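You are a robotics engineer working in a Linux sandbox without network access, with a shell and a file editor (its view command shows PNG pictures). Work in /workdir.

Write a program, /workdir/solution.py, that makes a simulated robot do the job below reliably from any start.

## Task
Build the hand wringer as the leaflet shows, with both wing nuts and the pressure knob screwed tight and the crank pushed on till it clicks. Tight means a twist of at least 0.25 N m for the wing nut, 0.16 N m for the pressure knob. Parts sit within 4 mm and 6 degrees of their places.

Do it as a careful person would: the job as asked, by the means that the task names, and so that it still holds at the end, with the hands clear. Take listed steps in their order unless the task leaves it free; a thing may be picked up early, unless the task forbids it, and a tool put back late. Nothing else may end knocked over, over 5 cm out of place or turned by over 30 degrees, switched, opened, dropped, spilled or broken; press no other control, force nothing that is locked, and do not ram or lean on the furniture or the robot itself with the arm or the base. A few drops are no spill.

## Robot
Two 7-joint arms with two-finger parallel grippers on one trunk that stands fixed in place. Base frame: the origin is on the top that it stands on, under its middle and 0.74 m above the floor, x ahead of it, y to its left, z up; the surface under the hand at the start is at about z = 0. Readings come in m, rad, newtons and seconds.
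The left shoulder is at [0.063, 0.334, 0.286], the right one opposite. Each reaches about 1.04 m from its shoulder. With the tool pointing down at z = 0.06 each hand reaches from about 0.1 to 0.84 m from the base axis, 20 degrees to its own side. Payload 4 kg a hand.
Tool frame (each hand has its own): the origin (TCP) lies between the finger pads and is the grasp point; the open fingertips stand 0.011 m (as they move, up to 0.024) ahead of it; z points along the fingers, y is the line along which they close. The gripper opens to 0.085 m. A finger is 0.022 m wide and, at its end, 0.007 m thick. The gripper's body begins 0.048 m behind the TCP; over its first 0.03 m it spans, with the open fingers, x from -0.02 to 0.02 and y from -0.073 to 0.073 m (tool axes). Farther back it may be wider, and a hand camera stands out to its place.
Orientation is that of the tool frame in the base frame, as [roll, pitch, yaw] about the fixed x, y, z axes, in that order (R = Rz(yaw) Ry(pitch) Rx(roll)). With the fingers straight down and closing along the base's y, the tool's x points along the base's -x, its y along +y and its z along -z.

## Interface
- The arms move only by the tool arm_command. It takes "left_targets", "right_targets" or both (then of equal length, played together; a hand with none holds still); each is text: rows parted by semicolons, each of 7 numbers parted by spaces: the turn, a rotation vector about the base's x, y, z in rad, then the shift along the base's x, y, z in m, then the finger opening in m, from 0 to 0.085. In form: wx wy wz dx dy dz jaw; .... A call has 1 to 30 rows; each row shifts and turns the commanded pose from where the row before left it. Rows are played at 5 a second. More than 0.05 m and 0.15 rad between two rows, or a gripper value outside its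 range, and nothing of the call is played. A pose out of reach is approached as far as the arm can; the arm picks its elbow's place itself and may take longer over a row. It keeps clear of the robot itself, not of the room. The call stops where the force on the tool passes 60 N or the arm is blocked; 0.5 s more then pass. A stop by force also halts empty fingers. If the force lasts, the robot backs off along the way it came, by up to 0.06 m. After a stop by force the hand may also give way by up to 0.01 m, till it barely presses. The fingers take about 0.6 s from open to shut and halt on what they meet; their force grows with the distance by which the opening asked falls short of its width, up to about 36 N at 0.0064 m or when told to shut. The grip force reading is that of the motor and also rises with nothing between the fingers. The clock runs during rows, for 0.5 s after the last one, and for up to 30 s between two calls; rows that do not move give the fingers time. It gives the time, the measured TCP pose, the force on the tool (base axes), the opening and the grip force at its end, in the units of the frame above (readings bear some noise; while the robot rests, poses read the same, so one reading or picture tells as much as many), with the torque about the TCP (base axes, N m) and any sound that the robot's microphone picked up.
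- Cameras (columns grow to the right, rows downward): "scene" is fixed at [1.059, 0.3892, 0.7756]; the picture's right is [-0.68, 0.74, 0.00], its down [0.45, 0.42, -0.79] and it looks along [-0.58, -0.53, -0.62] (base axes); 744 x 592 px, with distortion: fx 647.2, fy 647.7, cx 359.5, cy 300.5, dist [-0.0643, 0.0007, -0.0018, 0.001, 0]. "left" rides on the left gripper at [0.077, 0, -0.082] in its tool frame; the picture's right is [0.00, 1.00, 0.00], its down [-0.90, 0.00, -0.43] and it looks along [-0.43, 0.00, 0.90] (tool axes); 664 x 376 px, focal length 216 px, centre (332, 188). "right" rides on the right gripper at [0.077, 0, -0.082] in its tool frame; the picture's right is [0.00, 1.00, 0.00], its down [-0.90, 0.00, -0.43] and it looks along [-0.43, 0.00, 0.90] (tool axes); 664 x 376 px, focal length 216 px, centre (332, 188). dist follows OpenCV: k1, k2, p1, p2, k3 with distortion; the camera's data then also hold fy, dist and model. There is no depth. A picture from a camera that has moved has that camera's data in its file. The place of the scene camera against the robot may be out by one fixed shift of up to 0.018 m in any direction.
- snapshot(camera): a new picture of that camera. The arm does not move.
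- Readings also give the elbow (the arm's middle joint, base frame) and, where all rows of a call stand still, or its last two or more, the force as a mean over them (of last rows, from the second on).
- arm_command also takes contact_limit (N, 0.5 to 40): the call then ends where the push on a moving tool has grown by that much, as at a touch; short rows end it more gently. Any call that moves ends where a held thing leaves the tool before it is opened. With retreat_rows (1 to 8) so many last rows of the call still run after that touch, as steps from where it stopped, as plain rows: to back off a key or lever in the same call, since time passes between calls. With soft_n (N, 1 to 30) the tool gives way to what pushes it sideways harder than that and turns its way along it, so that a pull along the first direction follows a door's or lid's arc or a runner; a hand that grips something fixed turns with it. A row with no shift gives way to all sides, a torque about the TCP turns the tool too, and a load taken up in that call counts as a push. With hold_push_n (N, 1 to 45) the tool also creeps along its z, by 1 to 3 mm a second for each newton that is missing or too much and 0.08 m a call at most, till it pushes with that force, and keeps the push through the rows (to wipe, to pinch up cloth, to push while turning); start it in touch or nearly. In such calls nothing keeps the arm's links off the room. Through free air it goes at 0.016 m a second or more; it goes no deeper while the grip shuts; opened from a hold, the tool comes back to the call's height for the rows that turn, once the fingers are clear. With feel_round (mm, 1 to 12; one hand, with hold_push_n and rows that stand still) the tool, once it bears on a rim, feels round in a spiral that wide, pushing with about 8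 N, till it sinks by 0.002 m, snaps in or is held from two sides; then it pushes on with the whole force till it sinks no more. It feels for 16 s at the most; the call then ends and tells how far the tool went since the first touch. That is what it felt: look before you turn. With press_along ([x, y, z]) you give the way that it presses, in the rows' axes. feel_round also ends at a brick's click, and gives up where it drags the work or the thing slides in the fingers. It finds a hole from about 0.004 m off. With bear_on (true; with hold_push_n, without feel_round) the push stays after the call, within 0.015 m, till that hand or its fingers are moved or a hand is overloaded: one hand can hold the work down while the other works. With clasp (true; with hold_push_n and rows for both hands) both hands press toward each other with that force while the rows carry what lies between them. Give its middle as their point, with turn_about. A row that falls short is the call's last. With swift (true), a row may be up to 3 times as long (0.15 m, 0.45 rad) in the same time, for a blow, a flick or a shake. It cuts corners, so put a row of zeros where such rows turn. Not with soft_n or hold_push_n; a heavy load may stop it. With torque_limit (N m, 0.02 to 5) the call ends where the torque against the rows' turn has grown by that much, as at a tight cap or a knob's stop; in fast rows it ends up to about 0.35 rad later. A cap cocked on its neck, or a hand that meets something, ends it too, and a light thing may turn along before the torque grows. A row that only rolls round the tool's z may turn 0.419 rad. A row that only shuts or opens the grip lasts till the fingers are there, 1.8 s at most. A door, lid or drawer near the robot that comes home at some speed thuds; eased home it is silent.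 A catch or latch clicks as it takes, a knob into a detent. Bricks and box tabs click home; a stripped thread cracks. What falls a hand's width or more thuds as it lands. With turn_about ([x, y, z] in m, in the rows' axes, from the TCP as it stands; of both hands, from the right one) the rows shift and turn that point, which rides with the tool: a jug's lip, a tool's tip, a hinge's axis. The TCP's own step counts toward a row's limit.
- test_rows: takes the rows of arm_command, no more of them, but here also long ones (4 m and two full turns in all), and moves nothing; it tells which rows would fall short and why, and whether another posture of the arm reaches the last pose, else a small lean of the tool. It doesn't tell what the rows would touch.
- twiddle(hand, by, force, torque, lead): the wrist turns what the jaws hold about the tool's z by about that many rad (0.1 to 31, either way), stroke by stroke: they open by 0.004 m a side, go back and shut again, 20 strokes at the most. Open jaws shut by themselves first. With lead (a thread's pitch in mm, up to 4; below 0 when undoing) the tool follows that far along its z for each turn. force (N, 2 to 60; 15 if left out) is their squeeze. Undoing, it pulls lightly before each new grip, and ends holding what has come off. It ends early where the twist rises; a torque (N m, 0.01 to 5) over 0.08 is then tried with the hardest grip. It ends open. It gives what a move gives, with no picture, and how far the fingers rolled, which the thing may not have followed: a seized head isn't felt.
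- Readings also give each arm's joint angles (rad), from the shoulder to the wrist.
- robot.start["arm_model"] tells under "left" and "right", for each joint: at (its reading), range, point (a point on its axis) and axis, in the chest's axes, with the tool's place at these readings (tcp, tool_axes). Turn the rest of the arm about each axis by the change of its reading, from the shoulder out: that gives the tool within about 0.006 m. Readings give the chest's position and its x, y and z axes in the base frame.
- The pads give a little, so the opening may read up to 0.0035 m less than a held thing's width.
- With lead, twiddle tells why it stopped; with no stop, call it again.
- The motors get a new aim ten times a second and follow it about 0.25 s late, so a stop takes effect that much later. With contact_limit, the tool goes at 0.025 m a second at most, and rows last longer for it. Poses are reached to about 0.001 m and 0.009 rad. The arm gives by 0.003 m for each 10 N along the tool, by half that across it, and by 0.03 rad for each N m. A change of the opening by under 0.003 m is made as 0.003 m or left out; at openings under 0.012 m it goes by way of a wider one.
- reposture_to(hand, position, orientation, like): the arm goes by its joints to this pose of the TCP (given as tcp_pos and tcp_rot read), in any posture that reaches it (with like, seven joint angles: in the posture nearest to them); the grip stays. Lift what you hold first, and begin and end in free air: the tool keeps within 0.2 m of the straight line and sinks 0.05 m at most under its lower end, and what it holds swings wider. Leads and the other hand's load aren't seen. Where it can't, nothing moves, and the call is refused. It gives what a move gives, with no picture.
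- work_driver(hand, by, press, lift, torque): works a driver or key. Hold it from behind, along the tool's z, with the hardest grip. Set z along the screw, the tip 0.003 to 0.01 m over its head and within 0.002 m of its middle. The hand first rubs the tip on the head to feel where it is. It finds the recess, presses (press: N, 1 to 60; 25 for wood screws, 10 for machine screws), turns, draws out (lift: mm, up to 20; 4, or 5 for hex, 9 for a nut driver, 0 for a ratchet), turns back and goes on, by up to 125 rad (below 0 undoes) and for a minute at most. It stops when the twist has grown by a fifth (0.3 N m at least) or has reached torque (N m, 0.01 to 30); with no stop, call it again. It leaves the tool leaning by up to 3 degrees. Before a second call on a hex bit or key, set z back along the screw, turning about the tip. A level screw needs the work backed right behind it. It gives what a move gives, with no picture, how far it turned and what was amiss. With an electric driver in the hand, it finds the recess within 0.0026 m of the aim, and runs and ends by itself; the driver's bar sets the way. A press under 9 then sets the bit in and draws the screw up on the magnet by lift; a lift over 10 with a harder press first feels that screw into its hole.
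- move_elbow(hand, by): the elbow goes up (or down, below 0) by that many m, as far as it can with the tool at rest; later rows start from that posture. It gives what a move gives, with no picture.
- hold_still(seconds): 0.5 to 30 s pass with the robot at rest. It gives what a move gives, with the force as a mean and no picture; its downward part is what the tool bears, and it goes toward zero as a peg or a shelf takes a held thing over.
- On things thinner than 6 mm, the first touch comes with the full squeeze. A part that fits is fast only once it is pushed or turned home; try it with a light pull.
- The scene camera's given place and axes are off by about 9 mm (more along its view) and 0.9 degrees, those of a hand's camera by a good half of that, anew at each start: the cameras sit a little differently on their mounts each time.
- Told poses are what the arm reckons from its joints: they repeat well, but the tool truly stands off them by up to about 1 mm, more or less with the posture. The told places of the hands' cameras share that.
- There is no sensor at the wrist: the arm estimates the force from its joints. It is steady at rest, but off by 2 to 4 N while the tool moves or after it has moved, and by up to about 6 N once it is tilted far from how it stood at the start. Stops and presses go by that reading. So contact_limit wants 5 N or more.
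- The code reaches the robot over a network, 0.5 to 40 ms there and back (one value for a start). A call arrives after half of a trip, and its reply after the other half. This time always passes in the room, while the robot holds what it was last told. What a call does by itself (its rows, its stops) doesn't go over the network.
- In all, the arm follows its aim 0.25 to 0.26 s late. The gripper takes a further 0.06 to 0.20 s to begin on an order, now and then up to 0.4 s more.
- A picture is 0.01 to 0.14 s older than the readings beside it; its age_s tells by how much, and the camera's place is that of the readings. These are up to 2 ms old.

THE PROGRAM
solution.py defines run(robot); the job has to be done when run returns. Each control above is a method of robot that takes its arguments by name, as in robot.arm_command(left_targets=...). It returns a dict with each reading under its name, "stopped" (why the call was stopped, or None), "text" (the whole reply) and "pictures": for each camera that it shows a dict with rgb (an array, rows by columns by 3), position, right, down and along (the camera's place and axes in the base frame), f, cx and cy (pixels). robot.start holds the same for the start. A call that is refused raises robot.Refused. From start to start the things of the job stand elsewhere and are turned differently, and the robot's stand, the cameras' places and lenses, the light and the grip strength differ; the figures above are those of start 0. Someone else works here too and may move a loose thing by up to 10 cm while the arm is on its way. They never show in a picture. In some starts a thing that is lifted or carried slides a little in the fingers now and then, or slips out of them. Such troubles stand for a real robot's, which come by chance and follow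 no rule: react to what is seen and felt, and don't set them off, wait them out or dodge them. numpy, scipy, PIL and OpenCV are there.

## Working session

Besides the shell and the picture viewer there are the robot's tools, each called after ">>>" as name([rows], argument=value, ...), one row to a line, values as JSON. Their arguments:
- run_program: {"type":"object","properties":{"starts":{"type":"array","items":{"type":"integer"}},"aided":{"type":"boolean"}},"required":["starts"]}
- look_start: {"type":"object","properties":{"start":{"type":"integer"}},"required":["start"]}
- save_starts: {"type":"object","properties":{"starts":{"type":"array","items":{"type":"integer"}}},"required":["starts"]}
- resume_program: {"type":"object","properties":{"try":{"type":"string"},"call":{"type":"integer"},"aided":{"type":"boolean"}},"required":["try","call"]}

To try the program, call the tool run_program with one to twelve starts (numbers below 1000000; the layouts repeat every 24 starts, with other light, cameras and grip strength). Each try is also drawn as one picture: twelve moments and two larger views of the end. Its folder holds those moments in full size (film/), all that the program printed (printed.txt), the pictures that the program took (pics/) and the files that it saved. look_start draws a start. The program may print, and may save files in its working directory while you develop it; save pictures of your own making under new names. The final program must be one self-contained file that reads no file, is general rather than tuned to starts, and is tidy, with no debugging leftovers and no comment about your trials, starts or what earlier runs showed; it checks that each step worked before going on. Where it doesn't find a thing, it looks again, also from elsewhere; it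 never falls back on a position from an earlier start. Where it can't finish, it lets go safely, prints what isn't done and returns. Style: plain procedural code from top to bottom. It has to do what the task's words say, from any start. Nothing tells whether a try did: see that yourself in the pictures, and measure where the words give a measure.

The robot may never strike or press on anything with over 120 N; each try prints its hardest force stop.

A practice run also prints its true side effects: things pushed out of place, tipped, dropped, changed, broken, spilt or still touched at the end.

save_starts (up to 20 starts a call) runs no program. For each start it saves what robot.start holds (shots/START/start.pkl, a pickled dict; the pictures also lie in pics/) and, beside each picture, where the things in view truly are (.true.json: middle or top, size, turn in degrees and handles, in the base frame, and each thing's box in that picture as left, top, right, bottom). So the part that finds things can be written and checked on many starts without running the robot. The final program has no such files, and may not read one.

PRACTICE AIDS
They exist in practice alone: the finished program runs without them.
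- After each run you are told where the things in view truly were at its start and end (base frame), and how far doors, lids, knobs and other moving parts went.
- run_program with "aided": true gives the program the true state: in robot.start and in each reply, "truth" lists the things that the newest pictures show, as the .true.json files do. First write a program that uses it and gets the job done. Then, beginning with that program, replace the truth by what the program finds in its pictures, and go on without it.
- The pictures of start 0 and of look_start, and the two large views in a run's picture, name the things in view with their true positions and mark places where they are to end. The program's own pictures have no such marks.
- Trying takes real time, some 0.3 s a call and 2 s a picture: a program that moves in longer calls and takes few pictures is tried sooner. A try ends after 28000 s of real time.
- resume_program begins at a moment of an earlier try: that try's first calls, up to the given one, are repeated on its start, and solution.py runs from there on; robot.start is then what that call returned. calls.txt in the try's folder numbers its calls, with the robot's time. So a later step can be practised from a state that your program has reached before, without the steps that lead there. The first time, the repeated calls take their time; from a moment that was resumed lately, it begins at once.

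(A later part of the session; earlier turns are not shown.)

```bash
cd /workdir; cat src/b_motion.py src/e_plan.py
```

```text
# ---------------------------------------------------------------- the arms

def order(name, **arguments):
    reply = getattr(STATE["robot"], name)(**arguments)
    if "left_tcp_pos" in reply:
        STATE["reading"] = reply
    if any(row.startswith("heard") and ("snap" in row or "click" in row) for row in reply["text"].splitlines()):
        STATE["clicked"] = True
    STATE["calls"] = STATE.get("calls", 0) + 1; STATE["truth"] = reply.get("truth") or STATE.get("truth")  # DEV
    log(STATE["calls"], name, {k: v for k, v in arguments.items() if "targets" not in k and k not in ("like", "orientation", "position")}, reply.get("clock"), reply["stopped"] or "", *["NOTE " + l for l in reply["text"].splitlines() if not l.startswith(("left_", "right_", "clock", "chest", "right joints", "left joints", "stopped", "stops so far", "hardest press")) and name != "snapshot"])  # DEV
    return reply


def reading(hand, name):
    return np.array(STATE["reading"][f"{hand}_{name}"])


def tool(hand):
    """The tool's measured pose, brought into line with the places that its camera reports."""
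    return pose(reading(hand, "tcp_pos") + STATE[hand]["bias"],
                Rotation.from_euler("xyz", reading(hand, "tcp_rot")).as_matrix())


def set_up_arm(hand):
    """Reads the arm as a ball shoulder, a hinge elbow and a ball wrist."""
    start = STATE["reading"]
    model = start["arm_model"][hand]
    shoulder, elbow, wrist, tcp = np.array([*model["point"][1::2], model["tcp"]])
    links = np.array([elbow - shoulder, wrist - elbow, tcp - wrist])
    signs = np.ones(7)
    signs[::2] = np.sign(np.sum(np.vstack([Z, links]) * model["axis"][::2], 1))
    arm = STATE[hand] = {"shoulder": shoulder + start["chest position"], "lengths": np.linalg.norm(links, axis=1),
                         "signs": signs, "range": np.array(model["range"]), "flange": np.eye(3),
                         "bias": np.zeros(3), "datum": np.zeros(3), "jaw": 0.085, "held": None, "mount": np.eye(4)}
    arm["aim"] = tool(hand)
    arm["flange"] = forward(hand, model["at"])[0][:3, :3].T @ np.array(model["tool_axes"]).T
    arm["parked"] = arm_spine(hand, posture(hand, parking(hand)))
    STATE["things"].append({"kind": "column", "at": pose(arm["shoulder"] * (1, 1, 0))})


def forward(hand, joints):
    """The tool's pose at these joint angles, and the places of shoulder, elbow and wrist."""
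    arm = STATE[hand]
    q = arm["signs"] * joints
    axes, places = np.eye(3), [arm["shoulder"]]
    for angles, length in zip(q[:6].reshape(3, 2), arm["lengths"]):
        axes = axes @ Rotation.from_euler("ZY", angles).as_matrix()
        places.append(places[-1] + length * axes[:, 2])
    return pose(places[3], axes @ turn(Z, np.degrees(q[6]))[:3, :3] @ arm["flange"]), np.array(places[:3])


def aim_link(axes, direction, bend):
    """The two joint angles that point a link along direction, and the link's axes then."""
    d = np.einsum("nji,nj->ni", axes, direction)
    roll, pitch = np.arctan2(bend * d[:, 1], bend * d[:, 0]), bend * np.arccos(d[:, 2].clip(-1, 1))
    return roll, pitch, axes @ Rotation.from_euler("ZY", np.c_[roll, pitch]).as_matrix()


def postures(hand, T):
    """Joint angles that reach T with the elbow raised and the joints off their stops, each with its strain."""
    arm = STATE[hand]
    upper, fore, last = arm["lengths"]
    span = T[:3, 3] - last * T[:3, 2] - arm["shoulder"]
    far = np.linalg.norm(span)
    if not 0.255 < far < upper + fore - 0.012:
        return np.zeros((0, 7)), np.zeros(0)
    swivel, shoulder_bend, wrist_bend = np.array(list(
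        itertools.product(np.radians(np.arange(-80, 81, 10)), (1, -1), (1, -1)))).T
    side = unit(np.cross(Z, span))
    ahead = (upper ** 2 - fore ** 2 + far ** 2) / (2 * far)
    elbow = ahead * span / far + np.sqrt(upper ** 2 - ahead ** 2) * (
        np.outer(np.cos(swivel), np.cross(span / far, side)) + np.outer(np.sin(swivel), side))
    q1, q2, axes = aim_link(np.tile(np.eye(3), (len(elbow), 1, 1)), elbow / upper, shoulder_bend)
    q3, q4, axes = aim_link(axes, (span - elbow) / fore, 1)
    q5, q6, axes = aim_link(axes, np.tile(T[:3, 2], (len(elbow), 1)), wrist_bend)
    rest = np.einsum("nji,j->ni", axes, T[:3, :3] @ arm["flange"][0])
    q = np.c_[q1, q2, q3, q4, q5, q6, np.arctan2(rest[:, 1], rest[:, 0])] * arm["signs"]
    slack = np.minimum(q - arm["range"][:, 0], arm["range"][:, 1] - q)
    strain = (np.sum((0.45 - slack).clip(0) ** 2, 1) * 10 + swivel ** 2 + 0.3 * q[:, 2] ** 2 + 0.15 * q[:, 4] ** 2
              + 20 * (0.65 - np.abs(q6)).clip(0) ** 2 + 2 * (wrist_bend < 0))
    good = np.all(slack > (0.1, 0.1, 0.1, 0.04, 0.1, 0.08, 0.1), 1) & (elbow[:, 2] > -0.02)
    return q[good], strain[good]


def posture(hand, T, near=None, pull=0.1):
    """The easiest posture that reaches T, drawn toward the joint angles near; None where there is none."""
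    q, strain = postures(hand, T)
    if near is not None:
        strain = strain + pull * np.sum((q - near) ** 2, 1)
    return q[strain.argmin()] if len(q) else None


def arm_spine(hand, joints):
    """Points along the middle of the upper arm, the forearm and the wrist."""
    T, places = forward(hand, joints)
    places = np.vstack([places, apply(T, (0, 0, -0.12))])
    return np.vstack([np.linspace(a, b, 10) for a, b in zip(places, places[1:])])


def link_room(hand, joints, other_joints=None):
    """The room that the links have to spare from the top, the tall things, the trunk and the other arm, which is
    parked or at these joint angles."""
    spine, other = arm_spine(hand, joints), other_hand(hand)
    ours, theirs = (np.linspace(STATE[one]["shoulder"] * (1, 1, 0), STATE[one]["shoulder"], 8) for one in (hand, other))
    theirs = np.vstack([theirs, STATE[other]["parked"] if other_joints is None else arm_spine(other, other_joints)])
    around = min([spine[:20, 2].min()] + [depth_in(SHAPES[thing["kind"]], apply(inv(thing["at"]), spine[2:20]), 0.1)
                                          for thing in all_of("frame", "leaflet")]) - 0.065
    return min(around, 3 * around, cdist(spine, np.linspace(0 * Z, 0.9 * Z, 20)).min() - 0.115,
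               cdist(spine, theirs).min() - 0.145, cdist(spine[18:], ours).min() - 0.125)


def room_now(hand, joints):
    return link_room(hand, joints, reading(other_hand(hand), "joint angles"))


def other_hand(hand):
    return HANDS[1 - HANDS.index(hand)]


def loose_things(but=()):
    """The things whose places are known and that no hand holds."""
    but = [*but, *(STATE[hand]["held"]["thing"] for hand in HANDS if STATE[hand]["held"])]
    return [thing for thing in STATE["things"] if not thing.get("lost") and not any(thing is other for other in but)]


def is_clear(shape, T, margin, things):
    """Whether a shape at T keeps the margin from all these things."""
    if not things:
        return True
    ours = T[:3, :3] @ shape["points"].T + T[:3, 3:]
    theirs = np.array([apply(thing["at"], SHAPES[thing["kind"]]["box"]) for thing in things])
    near = np.all((theirs.max(1) > ours.min(1) - margin) & (theirs.min(1) < ours.max(1) + margin), 1)
    return all(clearance(shape, T, SHAPES[thing["kind"]], thing["at"], margin) >= margin
               for thing in itertools.compress(things, near))


def hand_and_load(hand):
    """The shapes that move with a hand, and their poses in its tool frame."""
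    held = STATE[hand]["held"]
    if not held:
        return [(hand_model(STATE[hand]["jaw"]), np.eye(4))]
    return [(hand_model(held["width"]), np.eye(4)), (SHAPES[held["thing"]["kind"]], inv(held["at"]))]


def way_clear(hand, poses, margin, floor):
    """Whether the hand and what it holds keep the margin from everything and stay above the floor at these poses."""
    things, other = loose_things(), other_hand(hand)
    return all(lowest(shape, T @ offset) > floor and is_clear(shape, T @ offset, margin, things)
               and all(clearance(shape, T @ offset, theirs, tool(other) @ B, margin) >= margin
                       for theirs, B in hand_and_load(other))
               for T in poses for shape, offset in hand_and_load(hand))


def line(A, B, step=0.02):
    count = int(max(distance(A, B) / step, angle(A, B) / 8)) + 1
    return [blend(A, B, (i + 1) / count) for i in range(count)]


def grips_something(hand, least_width):
    return reading(hand, "grip_width") > least_width and reading(hand, "gripper_force") > 0.6


def after_move(hand, reply, goal):
    """Notes where the hand is aimed now, and where what it holds has got to."""
    arm = STATE[hand]
    arrived = not reply["stopped"] and distance(tool(hand), goal) < 0.005 and angle(tool(hand), goal) < 2.5
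    arm["aim"] = goal if arrived else tool(hand)
    log("   ", hand, "off", (tool(hand)[:3, 3] - goal[:3, 3]) / MM, "%.1f" % angle(tool(hand), goal), "q", reading(hand, "joint angles"), "F", reading(hand, "wrist_force"), "T", reading(hand, "ft_torque"), "w %.1f" % (reading(hand, "grip_width") / MM))  # DEV
    for holder in HANDS:
        held = STATE[holder]["held"]
        if held:
            held["thing"]["at"] = STATE[holder]["aim"] @ inv(held["at"])
            dev_drop(holder)  # DEV
            if not grips_something(holder, max(held["width"] - 0.0055, held["width"] / 2)):
                held["thing"]["lost"], STATE[holder]["held"] = True, None
                raise RuntimeError(f"the {held['thing']['kind']} slipped out of the fingers")
    return arrived


def play(hand, count, rotation, offset, **options):
    """Turns and shifts the tool in so many equal rows; tells whether it arrived."""
    start, count = STATE[hand]["aim"], min(count, 30)
    row = " ".join(f"{value:.6f}" for value in (*rotation / count, *offset / count, STATE[hand]["jaw"]))
    reply = order("arm_command", **{f"{hand}_targets": "; ".join([row] * count)}, **options)
    return after_move(hand, reply, pose(offset) @ about(start[:3, 3], nudge([0, 0, 0, *rotation])) @ start)


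def glide(hand, goal, step=0.04, **options):
    """Moves the tool along a straight line; tells whether it arrived."""
    start = STATE[hand]["aim"]
    count = int(max(distance(start, goal) / step, angle(start, goal) / 7)) + 1
    return play(hand, count, rotvec(goal @ inv(start)), (goal - start)[:3, 3], **options)


def roll(hand, radians, ahead=0.0, step=0.17, **options):
    """Turns the tool about the line of its fingers, slowly enough for the wrist alone to follow."""
    z = STATE[hand]["aim"][:3, 2]
    return play(hand, int(abs(radians) / step) + 1, radians * z, ahead * z, **options)


def set_jaw(hand, opening):
    STATE[hand]["jaw"] = float(np.clip(opening, 0, 0.085))
    glide(hand, STATE[hand]["aim"])
    return float(reading(hand, "grip_width"))


def roll_pitch_yaw(T):
    yaw = np.arctan2(T[1, 0], T[0, 0])
    rest = turn(Z, -np.degrees(yaw)) @ T
    return [float(np.arctan2(-rest[1, 2], rest[1, 1])), float(np.arctan2(-rest[2, 0], rest[0, 0])), float(yaw)]


def swing(hand, joints, goal):
    """Moves by the joints to the posture that reaches goal, in stages; tells whether it arrived."""
    start = reading(hand, "joint angles")
    stages = int(np.abs((joints - start) * (1, 1, 1, 1, 1, 1, 0.4)).max() / 0.9) + 1
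    for stage in range(1, stages + 1):
        like = start + (joints - start) * stage / stages
        T = goal if stage == stages else forward(hand, like)[0]
        try:
            reply = order("reposture_to", hand=hand, position=(T[:3, 3] - STATE[hand]["bias"]).tolist(), like=like.tolist(),
                          orientation=roll_pitch_yaw(T))
        except STATE["robot"].Refused as refusal:
            log("refused", hand, reading(hand, "joint angles"), like, tool(hand)[:3, 3], T[:3, 3], reading(other_hand(hand), "joint angles"), STATE[hand]["held"] and STATE[hand]["held"]["thing"]["kind"])  # DEV
            return False
        if not after_move(hand, reply, T):
            return False
    return True


def raised(hand, T, joints, give):
    """T and poses ever higher above it to which the hand has a straight way, each with its posture."""
    found, least = [(T, joints)], min(0, room_now(hand, joints) - 0.003) - give
    inward = unit((STATE[hand]["shoulder"] - T[:3, 3]) * (1, 1, 0))
    for rise in (0.05, 0.1, 0.16, 0.23, 0.3):
        for way in (Z, Z + 0.5 * inward, Z - T[:3, 2], Z - 0.5 * inward):
            up = pose(rise * way / way[2].clip(1)) @ T
            q = posture(hand, up, joints, 100)
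            if (q is not None and np.abs(q - joints).max() < 1.3 and room_now(hand, q) > least
                    and way_clear(hand, line(T, up, 0.03)[1:], 0.001, 0)):
                found.append((up, q))
                break
    return found


def routes(hand, goal, joints, detours, give):
    """Clear routes to the goal, the shortest first: a straight rise, swings of the joints, a straight way down. The
    links may give up so much of their spare room."""
    here = (STATE[hand]["aim"], reading(hand, "joint angles"))
    least = min(0, room_now(hand, here[1]) - 0.003, room_now(hand, joints) - 0.003) - give

    def swing_clear(start, end, margin=0.02):
        path = np.linspace(start, end, int(np.abs(end - start).max() / 0.07) + 3)[1:]
        return (all(room_now(hand, q) > least for q in path[::2])
                and way_clear(hand, (forward(hand, q)[0] for q in path[::-1]), margin, STATE["floor"]))

    if swing_clear(here[1], joints):
        yield [here, (goal, joints)]
    pairs = sorted(itertools.product(raised(hand, *here, give), raised(hand, goal, joints, give)),
                   key=lambda pair: 2 * max(pair[0][0][2, 3], pair[1][0][2, 3]) + pair[0][0][2, 3] + pair[1][0][2, 3])
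    for first, last in pairs[1:]:
        if swing_clear(first[1], last[1]):
            yield [first, last]
    chance = np.random.default_rng(0)
    for margin in ([0.02] * 150 + [0.01] * 250) * detours:
        first, last = pairs[chance.integers(len(pairs))]
        q = first[1] + (last[1] - first[1]) * chance.random(7) + chance.normal((0, -0.25, 0, 0, 0, 0, 0), 0.3)
        q = q.clip(*(STATE[hand]["range"] + (0.25, -0.25)).T)
        if swing_clear(first[1], q, margin) and swing_clear(q, last[1], margin):
            yield [first, (forward(hand, q)[0], q), last]


def travel(hand, goal, joints=None, detours=True, give=0.0):
    """Takes the hand to goal through free air; tells whether it got there."""
    arm = STATE[hand]
    joints = posture(hand, goal, reading(hand, "joint angles")) if joints is None else joints
    for failures in range(3 * (joints is not None)):
        route = next(itertools.islice(routes(hand, goal, joints, detours, give), failures, None), None)
        if route is None:
            break
        log("route", hand, [T[:3, 3] for T, _ in route], goal[:3, 3])  # DEV
        if ((route[0][0] is arm["aim"] or glide(hand, route[0][0])) and all(swing(hand, q, T) for T, q in route[1:])
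                and (route[-1][0] is goal or glide(hand, goal))):
            return True
    return False


def parking(hand):
    side = np.sign(STATE[hand]["shoulder"][1])
< truncated lines 292-450 >
...h" else likenesses(kind)
        for (extra, base), likeness in itertools.product(place["poses"], turns):
            T = base @ likeness
            end = T @ grip["at"]
            if end[2, 2] > 0.04:
                continue
            room = False
            for hand in hands:
                best = found.get((hand, id(grip)), {"cost": np.inf})["cost"]
                if best < extra + (between(end[:3, 2], -Z) / 40) ** 2:
                    continue
                q, strain = postures(hand, end)
                ends = (end @ shift(z=-0.06), pose(place["rise"] * place["way"]) @ end)
                if not len(q) or not all(len(postures(hand, B)[0]) for B in ends):
                    continue
                room = fits(grip, T, place, things) if room is False else room
                effort, joints = easiest(hand, q, strain) if room else (None, None)
                if joints is not None:
                    cost = extra + room[0] + effort + 1.5 * sum(
                        one == hand and angle(B, end) < 25 and distance(B, end) < 0.03 for one, B in STATE["mishaps"])
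                    if cost < best:
                        found[hand, id(grip)] = {"hand": hand, "grip": grip, "at": T, "cost": cost, "short": room[1],
                                                 "joints": joints, "place": place}
    return found


def shun(stance):
    """Makes stances like this one dearer, so that the next attempt differs."""
    STATE["mishaps"].append((stance["hand"], stance["at"] @ stance["grip"]["at"]))


def cheapest_pair(starts, ends):
    """The cheapest grip that serves at both ends of a move, as (cost, stance at the start, stance at the end)."""
    pairs = [(starts[key]["cost"] + ends[key]["cost"] + ends[key]["grip"]["cost"] + 0.7 * (key[0] == "left"),
              starts[key], ends[key]) for key in starts if key in ends]
    return min(pairs, key=lambda pair: pair[0], default=None)


def beyond_top(points):
    """How far the points are outside of what is known of the top."""
    return (points[..., :2] @ STATE["top"][:, :2].T + STATE["top"][:, 2]).max(-1)


def on_top(points):
    """Which of the points are surely over the top, and not at the robot's feet."""
    feet = [thing["at"][:2, 3] for thing in all_of("column", "mast")]
    return (beyond_top(points) < 0) & (cdist(points[:, :2], feet).min(1) > 0.13)


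def free_places(thing, lying, away=False):
    """Poses with room on the top for a part that lies as in one of these: the handiest first, or those out of the way."""
    shape, things = SHAPES[thing["kind"]], loose_things([thing])
    spots = np.array(list(itertools.product(np.arange(0, 0.8, 0.02), np.arange(-0.9, 0.9, 0.02), [0])))
    spots = spots[on_top(spots)]
    to_frame, to_thing, *to_arms = cdist([all_of("frame")[0]["at"][:3, 3], middle_of(thing),
                                          *(STATE[hand]["shoulder"] * (1, 1, 0) for hand in HANDS)], spots)
    cost = to_thing + 1.5 * to_frame + 5 * (0.3 - np.min(to_arms, 0)).clip(0) + 10 * away * (0.35 - to_frame).clip(0)
    for other in things:
        low, high = SHAPES[other["kind"]]["points"].min(0), SHAPES[other["kind"]]["points"].max(0)
        local = apply(inv(other["at"]), spots + 0.01 * Z)
        room = np.linalg.norm(local - local.clip(low, high), axis=1) - 0.03 * (high[2] > 0.1)
        cost += 30 * (min(shape["radius"], 0.05) + 0.04 - room).clip(0)
    for _ in range(10):
        spot = spots[cost.argmin()]
        cost[np.linalg.norm(spots - spot, axis=1) < 0.07] = np.inf
        for T, yaw in itertools.product(lying, (0, 45, -45, 90, -90, 135, -135, 180)):
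            T = turn(Z, yaw) @ T
            T = pose(spot - apply(T, shape["middle"]) * (1, 1, 0) - lowest(shape, T) * Z) @ T
            if on_top(apply(T, shape["points"])).all() and is_clear(shape, T, 0.015, things):
                yield T


def grips_in(found):
    return list({id(stance["grip"]): stance["grip"] for stance in found.values()}.values())


def serves(kind, T, grips):
    """Whether one of these grips clears the top when the part lies on it as in T."""
    T = shift(z=-lowest(SHAPES[kind], T)) @ T
    return any((T @ likeness @ grip["at"])[2, 2] < -0.45 and fits(grip, T @ likeness, place_at(T), [])
               for grip, likeness in itertools.product(grips, likenesses(kind)))


def plan_stopover(thing, starts, lying, grips, ends=None, passed=False, away=False):
    """A move to a free place on the top, where the part lies in one of these ways and can be taken with one of these
    grips, and brought to one of the ends if there are any; on the way it may be passed to the other hand."""
    kind, things, found, tries = thing["kind"], loose_things([thing]), [], 0
    takers = sorted({other_hand(hand) for hand, _ in starts})
    for T in free_places(thing, [T for T in lying if not grips or serves(kind, T, grips)], away) if starts else ():
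        place = place_at(T, short=0.004)
        here = stances(kind, place, things, takers, grips) if passed else stances(kind, place, things, HANDS, grips_in(starts))
        move = plan_handover(thing, starts, here) if passed else cheapest_pair(starts, here)
        then = move and (stances(kind, place, things, HANDS, grips) if grips else here)
        after = then and cheapest_pair(then, ends or then)
        if after:
            found.append((move[0] + after[0], *move[1:]))
        tries += passed and bool(here)
        if len(found) > (0 if passed else 3) or tries > 5:
            break
    return min(found, key=lambda move: move[0], default=None)


def meeting(thing, first, give, last, take):
    """The easiest pose in the air at which two hands hold a part with these grips, and their postures; or None."""
    options, things = [], loose_things([thing])
    bodies = [(hand_model(first["grip"]["opening"]), give), (hand_model(last["grip"]["opening"]), take),
              (SHAPES[thing["kind"]], np.eye(4))]
    for down, x, y, yaw in itertools.product((give[:3, 2], unit(give[:3, 2] + take[:3, 2] + 0.01 * give[:3, 0])),
                                             (0.3, 0.4, 0.5), (-0.15, 0, 0.15), range(0, 360, 30)):
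        T = shift(x, y, 0.26) @ turn(Z, yaw) @ turn_onto(down, -Z)
        ways = [postures(stance["hand"], T @ grip @ shift(z=-back))
                for back in (0, 0.075) for stance, grip in ((first, give), (last, take))]
        if all(len(q) for q, _ in ways):
            options.append((sum(strain.min() for _, strain in ways) + 25 * max(0, beyond_top(T[:3, 3]) + 0.1), T,
                            *(q[strain.argmin()] for q, strain in ways[:2])))
    for _, T, a, b in sorted(options, key=lambda option: option[0]):
        if (link_room(first["hand"], a, b) > 0 and link_room(last["hand"], b, a) > 0
                and all(is_clear(shape, T @ offset, 0.04, things) for shape, offset in bodies)):
            return T, a, b
    return None


def plan_handover(thing, starts, ends):
    """A move on which one hand takes a part from the other: (cost, first stance, giving, taking, last stance)."""
    options = [(first["cost"] + first["grip"]["cost"] + last["cost"] + last["grip"]["cost"], first, last, likeness)
               for first, last in itertools.product(starts.values(), ends.values()) if first["hand"] != last["hand"]
               for likeness in likenesses(thing["kind"])[:14]]
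    meetings, room = 0, min(0.012, SHAPES[thing["kind"]]["radius"] / 5)
    for cost, first, last, likeness in sorted(options, key=lambda option: option[0]):
        give, take = likeness @ first["grip"]["at"], last["grip"]["at"]
        giver, taker = hand_model(first["grip"]["opening"]), hand_model(last["grip"]["opening"])
        if distance(give, take) < 0.045 or distance(give @ shift(z=-0.12), take @ shift(z=-0.12)) < 0.15 or any(
                clearance(giver, give @ shift(z=-a), taker, take @ shift(z=-b), room) < room
                for a, b in ((0, 0), (0, 0.03), (0, 0.07), (0.03, 0), (0.07, 0))):
            continue
        found, meetings = meeting(thing, first, give, last, take), meetings + 1
        if found:
            T, a, b = found
            return cost, first, {**first, "at": T @ likeness, "joints": a}, {**last, "at": T, "joints": b}, last
        if meetings > 30:
            break
    return None


def place_of(thing):
    return thing.get("place") or place_at(thing["at"])


def moves(thing, starts, ends):
    """Plans for a part's next move, the most direct first; None stands for each that can't be made."""
    kind = thing["kind"]
    if starts and ends:
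        least = min(stance["cost"] for stance in ends.values())
        handy = {key: stance for key, stance in ends.items() if stance["cost"] < least + 5}
        yield cheapest_pair(starts, handy)
        if kind == "feed board" or "roller" in kind:
            yield plan_handover(thing, starts, handy)
        rests = [resting(kind, down, (0, 0, 0), 0) for down, _ in RESTS[kind]]
        onward = [T for T in rests if serves(kind, T, grips_in(handy))]
        rests = [T for T in rests if serves(kind, T, grips_in(starts))]
        yield plan_stopover(thing, starts, rests, grips_in(handy), handy)
        yield cheapest_pair(starts, ends)
        if kind == "wing nut" and thing["at"][2, 2] < 0.5:
            # Let go on the rim of its foot, a fallen nut tips upright; one on its head is first laid on its side.
            for tilt in (33, 120)[:1 + (thing["at"][2, 2] < -0.8)]:
                yield plan_stopover(thing, starts, [turn(turn(Z, roll)[:3, 0], tilt) for roll in (0, 21, -21)], [])
        bridges = [grip for grip in grips_of(kind) if any(serves(kind, T, [grip]) for T in onward)]
        yield bridges and plan_stopover(thing, starts, rests, bridges)
        yield plan_handover(thing, starts, handy)
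        yield plan_stopover(thing, starts, onward, bridges, passed=True)
    yield plan_stopover(thing, starts, [thing["at"]], [], away=not ends)
    rough = stances(kind, place_of(thing), loose_things([thing]), HANDS, rough_grips(thing))
    yield plan_stopover(thing, rough, [thing["at"]], [], away=not ends)


def plan_move(thing, goal):
    """The stances of a part's next move, toward its goal or else out of the way; None if there is no such move."""
    kind, things = thing["kind"], loose_things([thing])
    ends = stances(kind, goal, things) if goal else {}
    if goal and not ends:
        return None
    starts = stances(kind, place_of(thing), things)
    log("plan", kind, len(starts), len(ends))  # DEV
    return next((move[1:] for move in moves(thing, starts, ends) if move), None)


def presses(thing):
    """Poses at which the shut fingers bear on a part from above, the most upright first."""
    shape, fingers = SHAPES[thing["kind"]], hand_model(0)
    top = apply(thing["at"], shape["points"])[:, 2].max()
    along = (0, 0.04, -0.04, 0.08, -0.08)[:5 if shape["radius"] > 0.06 else 1]
    for tilt, aside, y, roll, heading in itertools.product((0, 20, 35, 50), (0, 0.006), along, (0, 90, 180), range(0, 360, 20)):
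        spot = apply(thing["at"], shape["middle"] + y * Y) * (1, 1, 0) + top * Z
        edge = (0.007 if roll == 90 else 0.011) * np.sign(tilt)
        end = pose(spot) @ turn(Z, heading) @ shift(x=aside) @ turn(Y, tilt) @ shift(-edge, 0, fingertip(0)) @ turn(Z, roll) @ DOWN
        for sink in np.arange(0, top, 0.001) if tilt or not roll else ():
            if clearance(fingers, shift(z=-sink) @ end, shape, thing["at"], 0.002) < 0.0005:
                yield shift(z=-sink) @ end
                break


def plan_drag(thing):
    """A way to draw a part out of a corner under the shut fingers: (hand, pose, posture, offset); or None."""
    kind, shape, things, T = thing["kind"], SHAPES[thing["kind"]], loose_things([thing]), thing["at"]
    ends = [far * turn(Z, heading)[:3, 0] for far in (0.03, 0.06, 0.09) for heading in range(0, 360, 20)]
    ends = [offset for offset in ends if beyond_top(middle_of(thing) + offset) < max(0, beyond_top(middle_of(thing)))
            and all(is_clear(shape, B, -0.001, things) for B in line(T, pose(offset) @ T, 0.005))]
    ends.sort(key=lambda offset: 0.1 * np.linalg.norm(offset)
              - min(clearance(shape, pose(offset) @ T, *model, 0.03) for model in models(things)))
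    ends = list(itertools.islice((offset for offset in ends if stances(kind, place_at(pose(offset) @ T), things)), 4))
    for start, offset in ((start, offset) for start in presses(thing) for offset in ends) if ends else ():
        way = [start @ shift(z=-0.06), start, pose(offset) @ start, pose(offset + 0.03 * Z) @ start]
        if all(lowest(hand_model(0), B) > 0.0015 and is_clear(hand_model(0), B, 0.002, things)
               for A, C in zip(way, way[1:]) for B in line(A, C, 0.012)[::-1]):
            for hand in HANDS[::-1]:
                joints = [easiest(hand, *postures(hand, B))[1] for B in way]
                if all(q is not None for q in joints):
                    return hand, start, joints[1], offset
    return None


STEPS = [("drip pan", 0), ("lower bearing", -1), ("lower bearing", 1), ("lower roller", 0), ("upper roller", 0),
         ("upper bearing", -1), ("upper bearing", 1), ("leaf spring", 0), ("top bar", 0), ("washer", -1), ("washer", 1),
         ("wing nut", -1), ("wing nut", 1), ("pressure knob", 0), ("feed board", 0), ("crank", 0)]
# Each kind's seat in the frame (x, y, z), the height from which it goes down, and how far it may slide by itself.
SEATS = {"drip pan": (0, 0, 15.1, 173, 0), "lower bearing": (0, 112.1, 55.6, 173, 40), "lower roller": (0, 0, 77.3, 182, 0),
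         "upper roller": (0, 0, 117.2, 182, 0), "upper bearing": (0, 112.1, 111.8, 173, 24),
         "leaf spring": (0, 0, 137.8, 173, 0), "top bar": (0, 0, 164.7, 201, 0), "washer": (-19, 112, 176.7, 202, 8),
         "wing nut": (-19, 112, 179.2, 202, 0), "pressure knob": (0, 0, 161, 193, 0), "feed board": (56, 0, 80.7, 104, 0),
         "crank": None}
# How far above its seat a nut or knob may first meet its thread, and the twist up to which it is turned.
THREADS = {"wing nut": (0.0105, 0.55), "pressure knob": (0.012, 0.45)}


def goal_of(kind, side):
    """The place of a part in the wringer."""
    frame = all_of("frame")[0]
    if kind == "crank":
        roller = all_of("lower roller")[0]
        T = pose(apply(roller["at"], (0, 0.148, 0)), frame["at"][:3, :3])
        return place_at(T, 0.025, T[:3, 1], use="", on=[frame, roller],
                        others=[(0.5 * bool(a) + abs(a) / 90, T @ turn(Y, a)) for a in (0, 30, -30, 45, -45, 65, -65, 90, -90)])
    x, y, z, top, short = np.array(SEATS[kind]) * MM
    T = frame["at"] @ shift(x * (side or 1), y * side, z)
    use = "screw" if kind in ("wing nut", "pressure knob") else ""
    on = [frame] + [bar for bar in all_of("top bar") if bar.get("fitted")]
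    if kind == "pressure knob":
        T = T @ pose(apply(inv(frame["at"]), on[1]["at"][:3, 3]) * (1, 1, 0))
    return place_at(T, top - z, short=short, use=use, on=on)
```

```bash
cd /workdir; sed -n 288,310p src/b_motion.py; sed -n 1,142p src/e_plan.py
```

```text
def parking(hand):
    side = np.sign(STATE[hand]["shoulder"][1])
    return pose(STATE[hand]["shoulder"] * (1, 1, 0) + (0.22, 0.2 * side, 0.36)) @ turn(Z, -90 * side) @ DOWN


def go(hand, goal, near=None):
    """Takes the hand to goal, in the posture nearest to the joint angles near; the other gives way if it has to."""
    joints, other = None if near is None else posture(hand, goal, near, 100), other_hand(hand)
    for give in (0, 0.015, 0.03):
        if travel(hand, goal, joints, give=give):
            return
        if (not STATE[other]["held"] and distance(STATE[other]["aim"], parking(other)) > 0.01
                and travel(other, parking(other), give=give) and travel(hand, goal, joints, give=give)):
            return
    raise RuntimeError(f"the {hand} hand found no way to its goal")


def park(hand):
    """Draws the hand back to its own side, out of the other's way."""
    if distance(STATE[hand]["aim"], parking(hand)) > 0.01:
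        go(hand, parking(hand))


# ---------------------------------------------------------------- choosing grips

def fan(centre, closing, width, pointing, angles, bites, cost=0.0, use="", gaps=(7, 3.5)):
    """Grips that close on centre along one line, the fingers pointing as given and turned about it by the angles.

    A bite is how far the fingertips reach past centre, a gap how far each pad stands off before it closes.
    """
    grips = []
    for degrees, bite, gap, side in itertools.product(angles, bites, gaps, (1, -1)):
        z, y = apply(turn(closing, degrees), pointing), side * closing
        place = np.array(centre) * MM + z * (bite * MM - fingertip(width * MM))
        grips.append({"at": pose(place, np.array([np.cross(y, z), y, z]).T), "width": width * MM, "use": use,
                      "opening": (width + 2 * gap) * MM, "cost": cost + 0.3 * bites.index(bite) + 0.8 * gaps.index(gap)})
    return grips


def along_fans(offsets, height, width, bite, balance=0, use=""):
    """Grips across a long part, best near its point of balance."""
    return [grip for y in offsets for grip in fan((0, y, height), X, width, -Z, (0, -15, 15, -30, 30, -45, 45), (bite,),
                                                  abs(y - balance) / 40, use)]


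def fallen_fans(y, height, closing, width, pointing, bites):
    """Grips for a long part that has fallen on its side or back, to pass it to the other hand."""
    return [grip for side in (1, -1) for grip in fan((0, side * y, height), unit(closing * (1, side, 1)), width, pointing,
                                                     (0, 30, -30), bites, 2, "carry", (7,))]


@functools.cache
def grips_of(kind):
    around = range(0, 360, 45)
    if "bearing" in kind:
        grips = [grip for x in (0, 6, -6) for grip in fan((x, 0, 13), Y, 29.6, -Z, (*around, 20, -20), (1, 5), abs(x) / 60)]
        grips += [grip for y in (9, -9) for grip in fan((0, y, 13), X, 37, -Z, around, (3,), 1.5, "carry")]
    elif "roller" in kind:
        grips = along_fans((0, 14, -14, 25, -25), 0, 40, 7, 8 * (kind == "lower roller"))
        grips += along_fans((50, -50), 0, 40, 7, use="carry")
    elif kind == "drip pan":
        grips = along_fans((14, -14, 25, -25, 55, -55), 15, 57.6, 6) + along_fans((82, -82), 15, 57.6, 6, use="carry")
        grips += fallen_fans(45, 12, X, 57.6, Z, (2,))
    elif kind == "leaf spring":
        grips = along_fans((0, 20, -20), 17, 24, 8) + along_fans((50, -50, 75, -75), 10, 24, 7, use="carry")
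        grips += fallen_fans(50, 13.7, X, 24, Z, (3, 1))
        grips += [grip for pointing in (X, -X) for grip in fallen_fans(45, 14.4, Z + 0.14 * Y, 4, pointing, (5,))]
    elif kind == "top bar":
        grips = along_fans((0, 30, -30), 6, 56, 4) + along_fans((55, -55, 80, -80), 6, 56, 4, use="carry")
        grips += fallen_fans(45, 6, X, 56, Z, (4,)) + fallen_fans(45, 6, Z, 12, X, (-10,)) + fallen_fans(45, 6, Z, 12, -X, (-10,))
    elif kind == "feed board":
        grips = along_fans((0, 50, -50, 80, -80, 105, -105), 5.3, 44, 3.5, use="carry")
        grips += [grip for y in (0, 35, -35, 65, -65)
                  for grip in fan((11, y, 5.35), Z, 10.7, -X, (0, 30, -30, 45, -45, 60, -60, 70, -70), (11,), gaps=(7,))]
    elif kind == "washer":
        grips = fan((0, 0, 1.25), Y, 22.2, -Z, (0,), (4.5,))
        grips += [grip for x in (0, 4, 7.5) for grip in fan((x, 0, 1.25), Y, 22.2, -Z, (0,), (-0.8,), 5 + x / 3, "light")]
    elif kind == "wing nut":
        grips = fan((0, 0, 6), Y, 18, -Z, (0,), (3,), use="screw") + fan((0, 0, 6), Y, 18, -Z, around[1:], (3,), 0.5)
        grips += fan((0, 0, 16.5), X, 37.5, -Z, around, (4,), 1) + fan((0, 0, 8), X, 38, -Z, (90, -90), (2.6, 1.6, 0.6), 1)
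        grips += [grip for roll in (21, -21, 159, -159)
                  for grip in fan((0, 0, 15.5), turn(Z, roll)[:3, 0], 35.5, turn(Z, roll)[:3, 1], (0,), (8.3, 7.5), 1)]
    elif kind == "pressure knob":
        grips = fan((0, 0, 42), Y, 34, -Z, (0,), (9,), use="screw")
        grips += fan((0, 0, 42), Y, 34, -Z, (*around[1:], 58, -58, 72, -72), (5,), 0.5)
        grips += fan((0, 0, 12), Y, 8, -Z, (135, -135, 120, -120), (4,), 1, "carry")
    else:
        grips = fan((0, 20.3, 0), Z, 25, X, around, (7,)) + fan((0, 22, 0), Z, 25, X, (-18, -30, 198, 210), (7,), 0.2)
        grips += fan((0, 12, 0), X, 25, -Z, (*around, -25, -65), (6,))
        grips += [grip for closing, pointing in ((Z, X), (X, Z))
                  for grip in fan((0, 40, -55), closing, 19, pointing, around, (5,), 2, "carry")]
    return [grip for grip in grips if all(clearance(hand_model(opening), grip["at"], SHAPES[kind], np.eye(4), 0.002) > room
                                          for opening, room in ((grip["width"] + 0.003, 0.0003), (grip["opening"], 0.0015)))]


def rough_grips(thing):
    """Grips from all sides on a small part as it lies; it may turn in them, so they only serve to shift it."""
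    shape, to_own = SHAPES[thing["kind"]], inv(thing["at"])
    points, grips = apply(thing["at"], shape["at"]), []
    centres = [middle_of(thing)] + [apply(thing["at"], piece.mean(0)) for piece in shape["corners"] if thing["kind"] == "crank"]
    for centre, yaw in itertools.product(centres, range(0, 180, 15)):
        axes = pose(centre) @ turn(Z, yaw)
        x, y, z = apply(inv(axes), points).T
        y, z = y[np.abs(x) < 0.013], z[np.abs(x) < 0.013]
        if shape["radius"] < 0.06 and len(y) and np.ptp(y) < 0.066:
            middle = apply(to_own @ axes, (0, (y.min() + y.max()) / 2, (z.min() + z.max()) / 2)) / MM
            grips += fan(middle, (to_own @ axes)[:3, 1], np.ptp(y) / MM, -to_own[:3, 2], (0, 20, -20, 40, -40, 60, -60),
                         (3,), np.ptp(y) / 0.03, "rough", (6, 3.5))
    return grips


@functools.cache
def likenesses(kind):
    """The turns after which a part looks the same."""
    count = {"washer": 24, "pressure knob": 12, "lower roller": 1, "crank": 1}.get(kind, 2)
    rolls = sorted(range(-150, 181, 30), key=abs) if "roller" in kind else [0]
    return [turn(Y, roll) @ turn(Z, 360 * i / count) for roll in rolls for i in range(count)]


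def place_at(T, rise=0.04, way=Z, short=0.0, use=None, others=None, on=()):
    """A place for a part: its pose, the way out of it and how far, how far short of it the part may be let go, the
    grips that may be used, other poses that will do (each with its cost), and the things to measure against."""
    return {"poses": others or [(0.0, T)], "at": T, "rise": rise, "way": way, "short": short, "use": use, "on": on}


def fits(grip, T, place, things):
    """What it costs to hold a part at T with this grip, and how far short of T the hand has to stop; None if it can't."""
    hand, opened = T @ grip["at"], hand_model(grip["opening"])
    tilt = between(hand[:3, 2], -Z)
    if tilt > 92 or lowest(hand_model(grip["width"]), hand) < 0.0003 or lowest(opened, hand) < 0.0003:
        return None
    for short in np.arange(0, place["short"] + 1e-6, 0.002):
        end = pose(short * place["way"]) @ hand
        if not is_clear(opened, end, 0.0012, things):
            continue
        path = line(end, pose(place["rise"] * place["way"]) @ hand, 0.025) + line(end, end @ shift(z=-0.06), 0.025)
        if not all(is_clear(opened, B, 0.0012, things) for B in path):
            return None
        tight = sum(not is_clear(opened, end, margin, things) for margin in (0.003, 0.006))
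        return (tilt / 40) ** 2 + 0.5 * tight + 50 * short, short
    return None


def easiest(hand, q, strain):
    """What the easiest of these postures costs in which the links have room, and its joint angles."""
    best = (np.inf, None)
    for i in strain.argsort()[:12]:
        if 0.4 * strain[i] < best[0]:
            room = link_room(hand, q[i])
            cost = 0.4 * strain[i] + 0.5 * max(0, 0.7 - q[i, 3]) + 60 * max(0, 0.025 - room)
            best = (cost, q[i]) if room > 0 and cost < best[0] else best
    return best


def stances(kind, place, things, hands=HANDS, grips=None):
    """For each hand and grip, the cheapest way to hold a part at this place: {(hand, grip's id): stance}."""
    found = {}
    for grip in grips_of(kind) if grips is None else grips:
        if place["use"] is not None and grip["use"] != place["use"]:
            continue
        turns = [np.eye(4)] if grip["use"] == "rough" else likenesses(kind)
        for (extra, base), likeness in itertools.product(place["poses"], turns):
            T = base @ likeness
```

```bash
cd /workdir; sed -n 1,300p src/f_hands.py
```

```text
# ---------------------------------------------------------------- measuring at the wringer

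def near_things(thing, T, reach=0.2):
    return [other for other in loose_things([thing])
            if np.linalg.norm(middle_of(other) - T[:3, 3]) < reach + SHAPES[other["kind"]]["radius"]]


def loose_parts(thing, T, reach):
    """The parts that lie about within reach of a thing at T, the nearest first."""
    parts = [other for other in near_things(thing, T, reach)
             if other["kind"] in SEATS and not any(other.get(state) for state in ("fitted", "place", "waiting"))]
    return sorted(parts, key=lambda other: clearance(SHAPES[thing["kind"]], T, *models([other])[0], reach))


def watch(hand, thing, T):
    """Takes a picture of a part at T from the side, with the hand that doesn't hold it."""
    shape, holder = SHAPES[thing["kind"]], other_hand(hand)
    middle, points = apply(T, shape["middle"]), apply(T, shape["at"][::len(shape["at"]) // 40])
    blockers = models(near_things(thing, T, 0.05)) + [(hand_model(STATE[holder]["jaw"]), tool(holder))]
    first_ray = unit(middle - (tool(holder) @ CAMERA)[:3, 3])
    options = []
    for heading, slant, far in itertools.product(range(0, 360, 30), (40, 55, 70), (0.17, 0.22, 0.3)):
        V = view_pose(middle, far + 0.3 * shape["radius"], heading, slant)
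        eye = (V @ CAMERA)[:3, 3]
        ray = unit(middle - eye)
        q, strain = postures(hand, V)
        if len(q):
            shown = ~np.any([hidden(other, apply(inv(B), points), apply(inv(B), eye)) for other, B in blockers], 0)
            broadside = 1 - 0.8 * abs(ray @ T[:3, 1]) * (shape["radius"] > 0.06)
            options.append((shown.mean() ** 2 * (0.3 + np.linalg.norm(np.cross(ray, first_ray))) * broadside / far
                            / (1 + 0.1 * strain.min() + distance(V, STATE[hand]["aim"]) ** 0.3), V))
    return look_from(hand, [V for _, V in sorted(options, key=lambda option: -option[0])])


def register(picture, things, hiding):
    """Corrects the pose from which a picture was taken, so that it agrees with these things in it."""
    told, lens = picture["tool"], CAMERA @ STATE[picture["hand"]]["mount"]
    hiding = picture["hands"] + hiding

    def scene(x):
        return [(picture, SHAPES[thing["kind"]], thing["at"], told @ nudge(x) @ lens, hiding) for thing in things]

    offsets, share, sigma = fit_edges(scene, [0.0015] * 3 + [0.003] * 3, (5, 3, 2, 1.5))
    log("  registered", picture["hand"], offsets[:3] / MM, offsets[3:] * 1000, "%.2f" % share, sigma[:3] / MM)  # DEV
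    return {**picture, "tool": told @ nudge(offsets)}


def measure(thing, T, pictures, pivot, spread, strays):
    """Fits a part that is at T to within the spread, or has strayed by one of these offsets, both taken about the
    pivot; gives its pose and the share of its edges that were found."""
    shape = SHAPES[thing["kind"]]
    around = models(near_things(thing, T))
    views = [(picture, camera(picture), picture["hands"] + around) for picture in pictures]

    def moved(offsets):
        return pivot @ nudge(offsets) @ inv(pivot) @ T

    poses = [T] + [moved(offsets) for offsets in strays]
    starts = [0]
    for i in scan_edges(shape, poses, views).argsort()[::-1][:60]:
        if len(starts) < 5 and all(np.abs(apply(poses[i] - poses[k], shape["points"])).max() > 0.0025 for k in starts[1:]):
            starts.append(i)
    found = []
    for number, i in enumerate(starts):
        start = np.array(strays[i - 1]) if i else np.zeros(6)
        offsets, share, sigma = fit_edges(lambda x: [(p, shape, moved(start + x), C, hiding) for p, C, hiding in views],
                                          np.array(spread) * (2 if number else 1), (3, 2, 2, 1.5))
        log("    fit", (offsets + start)[:3] / MM, np.degrees((offsets + start)[3:]), "%.2f" % share, sigma[:3] / MM)  # DEV
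        found.append((share - (number > 0) * (0.05 if len(pictures) > 1 else 0.12), moved(start + offsets), share))
    return max(found, key=lambda one: one[0])[1:]


def sight(hand, thing, T, place):
    """Pictures of a part at about T by this hand and by the other, brought into line with what it is to go on."""
    pictures = watch(other_hand(hand), thing, T)
    pictures = [take_picture(hand)] + pictures
    hiding = models(near_things(thing, T)) + [(SHAPES[thing["kind"]], T)]
    return pictures[0]["tool"], [register(p, place["on"], hiding) if place["on"] else p for p in pictures]


def fit_held(hand, pictures):
    """Measures how the part sits in the fingers; the first picture is this hand's own."""
    held, true = STATE[hand]["held"], pictures[0]["tool"]
    thing = held["thing"]
    radius = SHAPES[thing["kind"]]["radius"]
    slides = [(x, 0, z, 0, tip, 0) for x in np.arange(-8, 8.1) * 0.0012 for z in np.arange(-4, 8.1) * 0.0012
              for tip in np.arange(-8, 8.1) * min(0.07, 0.002 / radius)]
    T, share = measure(thing, true @ inv(held["at"]), pictures, true @ shift(z=fingertip(held["width"]) - 0.007),
                       (0.0006, 0.0002, 0.0006, 0.003, 0.004, 0.005 if radius > 0.06 else 0.015), slides)
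    log("  held", thing["kind"], "slid", (inv(true @ inv(held["at"])) @ T)[:3, 3] / MM, "%.1f" % angle(true @ inv(held["at"]), T), "%.2f" % share)  # DEV
    keep_fit(pictures, thing, T)  # DEV
    held["at"], thing["at"] = inv(T) @ true, T


# ---------------------------------------------------------------- taking and setting down

def nearest_likeness(kind, T, wanted):
    return min((T @ likeness for likeness in likenesses(kind)), key=lambda other: angle(other, wanted))


def misfit(kind, A, B):
    """How far a part's edges at one pose are from those at another."""
    edges = SHAPES[kind]["at"]
    return cdist(apply(A, edges[::3]), apply(B, edges)).min(1).max()


def close_on(hand, thing, T, grip):
    """Shuts the fingers on a part at T; tells whether they hold it, and opens them again if they don't."""
    rough = grip["use"] == "rough"
    # A firm squeeze shoots a washer out from between the very tips.
    squeeze = 0.0025 if grip["use"] == "light" else 0.008 if thing["kind"] == "drip pan" else 0.018
    width = set_jaw(hand, 0 if rough else grip["width"] - squeeze)
    log("  gripped", thing["kind"], "%.1f of %.1f" % (width / MM, grip["width"] / MM), reading(hand, "gripper_force"))  # DEV
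    if grips_something(hand, 0.006 if rough else max(grip["width"] - 0.0045, grip["width"] / 2)) and width < grip["width"] + 0.002:
        STATE[hand]["held"] = {**grip, "thing": thing, "at": inv(T) @ STATE[hand]["aim"], "taken": STATE[hand]["aim"],
                               "width": width if rough else grip["width"]}
    else:
        set_jaw(hand, grip["opening"])
    return bool(STATE[hand]["held"])


def still_there(thing, pictures):
    """Finds a part again in new pictures, in its seat if it was put in one, else on the top near where it was."""
    if thing.get("place"):
        T, share = measure(thing, thing["at"], pictures, pose(middle_of(thing)), [0.0015] * 3 + [0.02] * 3, [])
        log("  still", (T - thing["at"])[:3, 3] / MM, "%.2f" % share)  # DEV
        if share > 0.4:
            thing["at"] = T
            return True
    thing["lost"] = not (refind(thing, pictures, 0.12, 0.85) or thing.pop("confirmed", False))
    return not thing["lost"]


def look_after(thing, pictures):
    """Notes where the loose things near a part have got to."""
    boards = [board for board in near_things(thing, thing["at"], 0.1) if board["kind"] in ("rack", "roller rest")]
    for other in loose_parts(thing, thing["at"], 0.2) + boards:
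        before = dict(other)
        if refind(other, pictures, 0.12, 0.85) and misfit(other["kind"], other["at"], before["at"]) < 0.004:
            other.update(before)


def reach_down(hand, end, grip):
    """Brings the open fingers round a part; for a light grip they feel for what it lies on."""
    glide(hand, end @ shift(z=-0.035))
    if grip["use"] != "light":
        return glide(hand, shift(z=max(0, 0.0008 - lowest(hand_model(grip["width"]), end))) @ end, 0.01, contact_limit=14)
    glide(hand, end @ shift(z=0.007), 0.003, contact_limit=10)
    return tool(hand)[2, 3] < end[2, 3]


def pick_up(thing, stance):
    """Looks at a part once more and lifts it; tells whether the hand has it."""
    hand, grip, kind = stance["hand"], stance["grip"], thing["kind"]
    park(other_hand(hand))
    end = stance["at"] @ grip["at"]
    heading = heading_of(-end[:3, 0])
    pictures = look_down(hand, middle_of(thing), 0.17 + 0.6 * SHAPES[kind]["radius"],
                         (heading + 90, heading - 90, heading, heading + 180))
    set_jaw(hand, grip["opening"])
    go(hand, end @ shift(z=-0.06), stance["joints"])
    pictures.append(take_picture(hand))
    if not still_there(thing, pictures):
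        return False
    keep_fit(pictures, thing, thing["at"])  # DEV
    T = nearest_likeness(kind, thing["at"], stance["at"])
    if distance(T, stance["at"]) > 0.008 or angle(T, stance["at"]) > 12:
        return False
    if reach_down(hand, T @ grip["at"], grip) and close_on(hand, thing, T, grip):
        care = {"contact_limit": 25} if thing.pop("place", None) else {}
        if glide(hand, pose(stance["place"]["rise"] * stance["place"]["way"]) @ STATE[hand]["aim"], 0.015, **care) or not care:
            return True
        glide(hand, STATE[hand]["held"]["taken"], 0.015, contact_limit=14)
        STATE[hand]["held"], thing["lost"] = None, True
        set_jaw(hand, grip["opening"])
    shun(stance)
    glide(hand, STATE[hand]["aim"] @ shift(z=-0.06))
    look_after(thing, pictures)
    return False


def let_go(hand):
    """Opens the fingers and draws them back."""
    arm = STATE[hand]
    held, arm["held"] = arm["held"], None
    if held:
        set_jaw(hand, held["opening"])
    glide(hand, arm["aim"] @ shift(z=-0.06), 0.015)


def line_up(stance):
    """Brings the held part before its place and corrects its pose there; gives the tool's pose at the place."""
    hand, place = stance["hand"], stance["place"]
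    thing, out = STATE[hand]["held"]["thing"], pose(place["rise"] * place["way"])
    end = stance["at"] @ STATE[hand]["held"]["at"]
    go(hand, out @ end, stance["joints"])
    for _ in range(4 * bool(place["on"])):
        told, pictures = sight(hand, thing, thing["at"], place)
        fit_held(hand, pictures)
        before, end = end, stance["at"] @ inv(thing["at"]) @ told
        glide(hand, out @ end)
        log("  corrected", (end - before)[:3, 3] / MM, "%.2f" % angle(end, before))  # DEV
        if distance(end, before) < 0.003 and angle(end, before) < 2:
            break
    return end


def lower_in(stance, aim, slack):
    """Lowers the held part to within slack of its place, aiming so far short; gives the tool's pose at the place."""
    hand, way = stance["hand"], stance["place"]["way"]
    held = STATE[hand]["held"]
    across = np.array([np.cross(stance["at"][:3, 0], way), stance["at"][:3, 0]])
    for aside in ((0, 0), (0, 0), (1.4, 0), (-1.4, 0), (0, 1.4), (0, -1.4)):
        end = pose(aside @ across * MM) @ line_up(stance)
        # The fingertips reach the top bar sooner than a washer does.
        sooner = max(0, stance["at"][2, 3] - lowest(hand_model(held["width"]), end) - aim) * (held["thing"]["kind"] == "washer")
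        stop = pose((aim + sooner) * way) @ end
        glide(hand, pose(stance["place"]["rise"] * way) @ end)
        glide(hand, stop, 0.01, contact_limit=12)
        if (tool(hand) - end)[:3, 3] @ way > slack + sooner and reading(hand, "wrist_force") @ way < 6:
            glide(hand, stop, 0.005, contact_limit=14)
        left = (tool(hand) - end)[:3, 3] @ way  # DEV
        log("  left", "%.1f" % (left / MM), "slack", slack + sooner)  # DEV
        if (tool(hand) - end)[:3, 3] @ way < slack + sooner:
            return end
        glide(hand, pose(stance["place"]["rise"] * way) @ end, 0.012)
    raise RuntimeError(f"the {held['thing']['kind']} didn't go into its place")


def set_down(stance):
    """Puts the held part in its seat and lets it go."""
    thing = STATE[stance["hand"]]["held"]["thing"]
    lower_in(stance, stance["short"] or -0.002, stance["short"] + 0.003)
    let_go(stance["hand"])
    thing["at"] = stance["at"]


def lay_down(hand):
    """Lowers the held part until it touches the top, and lets it go."""
    arm = STATE[hand]
    thing = arm["held"]["thing"]
    height = min(lowest(shape, arm["aim"] @ offset) for shape, offset in hand_and_load(hand))
    glide(hand, shift(z=-height - 0.003) @ arm["aim"], 0.008, contact_limit=10)
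    let_go(hand)
    thing["at"] = shift(z=-lowest(SHAPES[thing["kind"]], thing["at"])) @ thing["at"]


def hand_over(giving, taking):
    """Passes the held part to the other hand."""
    giver, taker, grip = giving["hand"], taking["hand"], taking["grip"]
    thing = STATE[giver]["held"]["thing"]
    go(giver, giving["at"] @ STATE[giver]["held"]["at"], giving["joints"])
    set_jaw(taker, grip["opening"])
    go(taker, taking["at"] @ grip["at"] @ shift(z=-0.075), taking["joints"])
    pictures = [take_picture(giver), take_picture(taker)]
    fit_held(giver, pictures)
    T = nearest_likeness(thing["kind"], thing["at"], taking["at"])
    end = T @ grip["at"]
    glide(taker, end @ shift(z=-0.05))
    if not (glide(taker, end, 0.01, contact_limit=14) and close_on(taker, thing, T, grip)):
        glide(taker, end @ shift(z=-0.075))
        raise RuntimeError(f"the {thing['kind']} couldn't be handed over")
    let_go(giver)
    park(giver)


def wrist_turn(hand):
    return STATE[hand]["signs"][6] * reading(hand, "joint angles")[6]


def twist(hand):
    """The torque that works against tightening."""
    return -reading(hand, "ft_torque") @ tool(hand)[:3, 2]


def wind(hand, zero, tight):
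    """Turns what the fingers hold until the wrist stands at a quarter turn; tells whether the twist reached tight."""
    for _ in range(12):
        rest = np.pi / 2 - wrist_turn(hand)
        if rest < 0.15:
            break
        if STATE["reading"]["stopped"] or twist(hand) - zero > 0.6 * tight:
            roll(hand, 0.08, step=0.05)
        else:
            roll(hand, rest, 0.0005 * rest, 0.125, torque_limit=0.42)
        log("NOTE wind", "q7 %.2f twist %.2f w %.1f z %.1f" % (wrist_turn(hand), twist(hand) - zero, reading(hand, "grip_width") / MM, tool(hand)[2, 3] / MM), reading(hand, "wrist_force"))  # DEV
        if twist(hand) - zero > tight:
            return True
    return False


def grip_anew(hand, T, width):
    """Shuts the fingers at the place of T and along its z; tells whether they hold something this wide."""
    arm = STATE[hand]
    if not arm["jaw"]:
        set_jaw(hand, 0.048)
    for _ in range(3):
        arm["aim"] = tool(hand)
```

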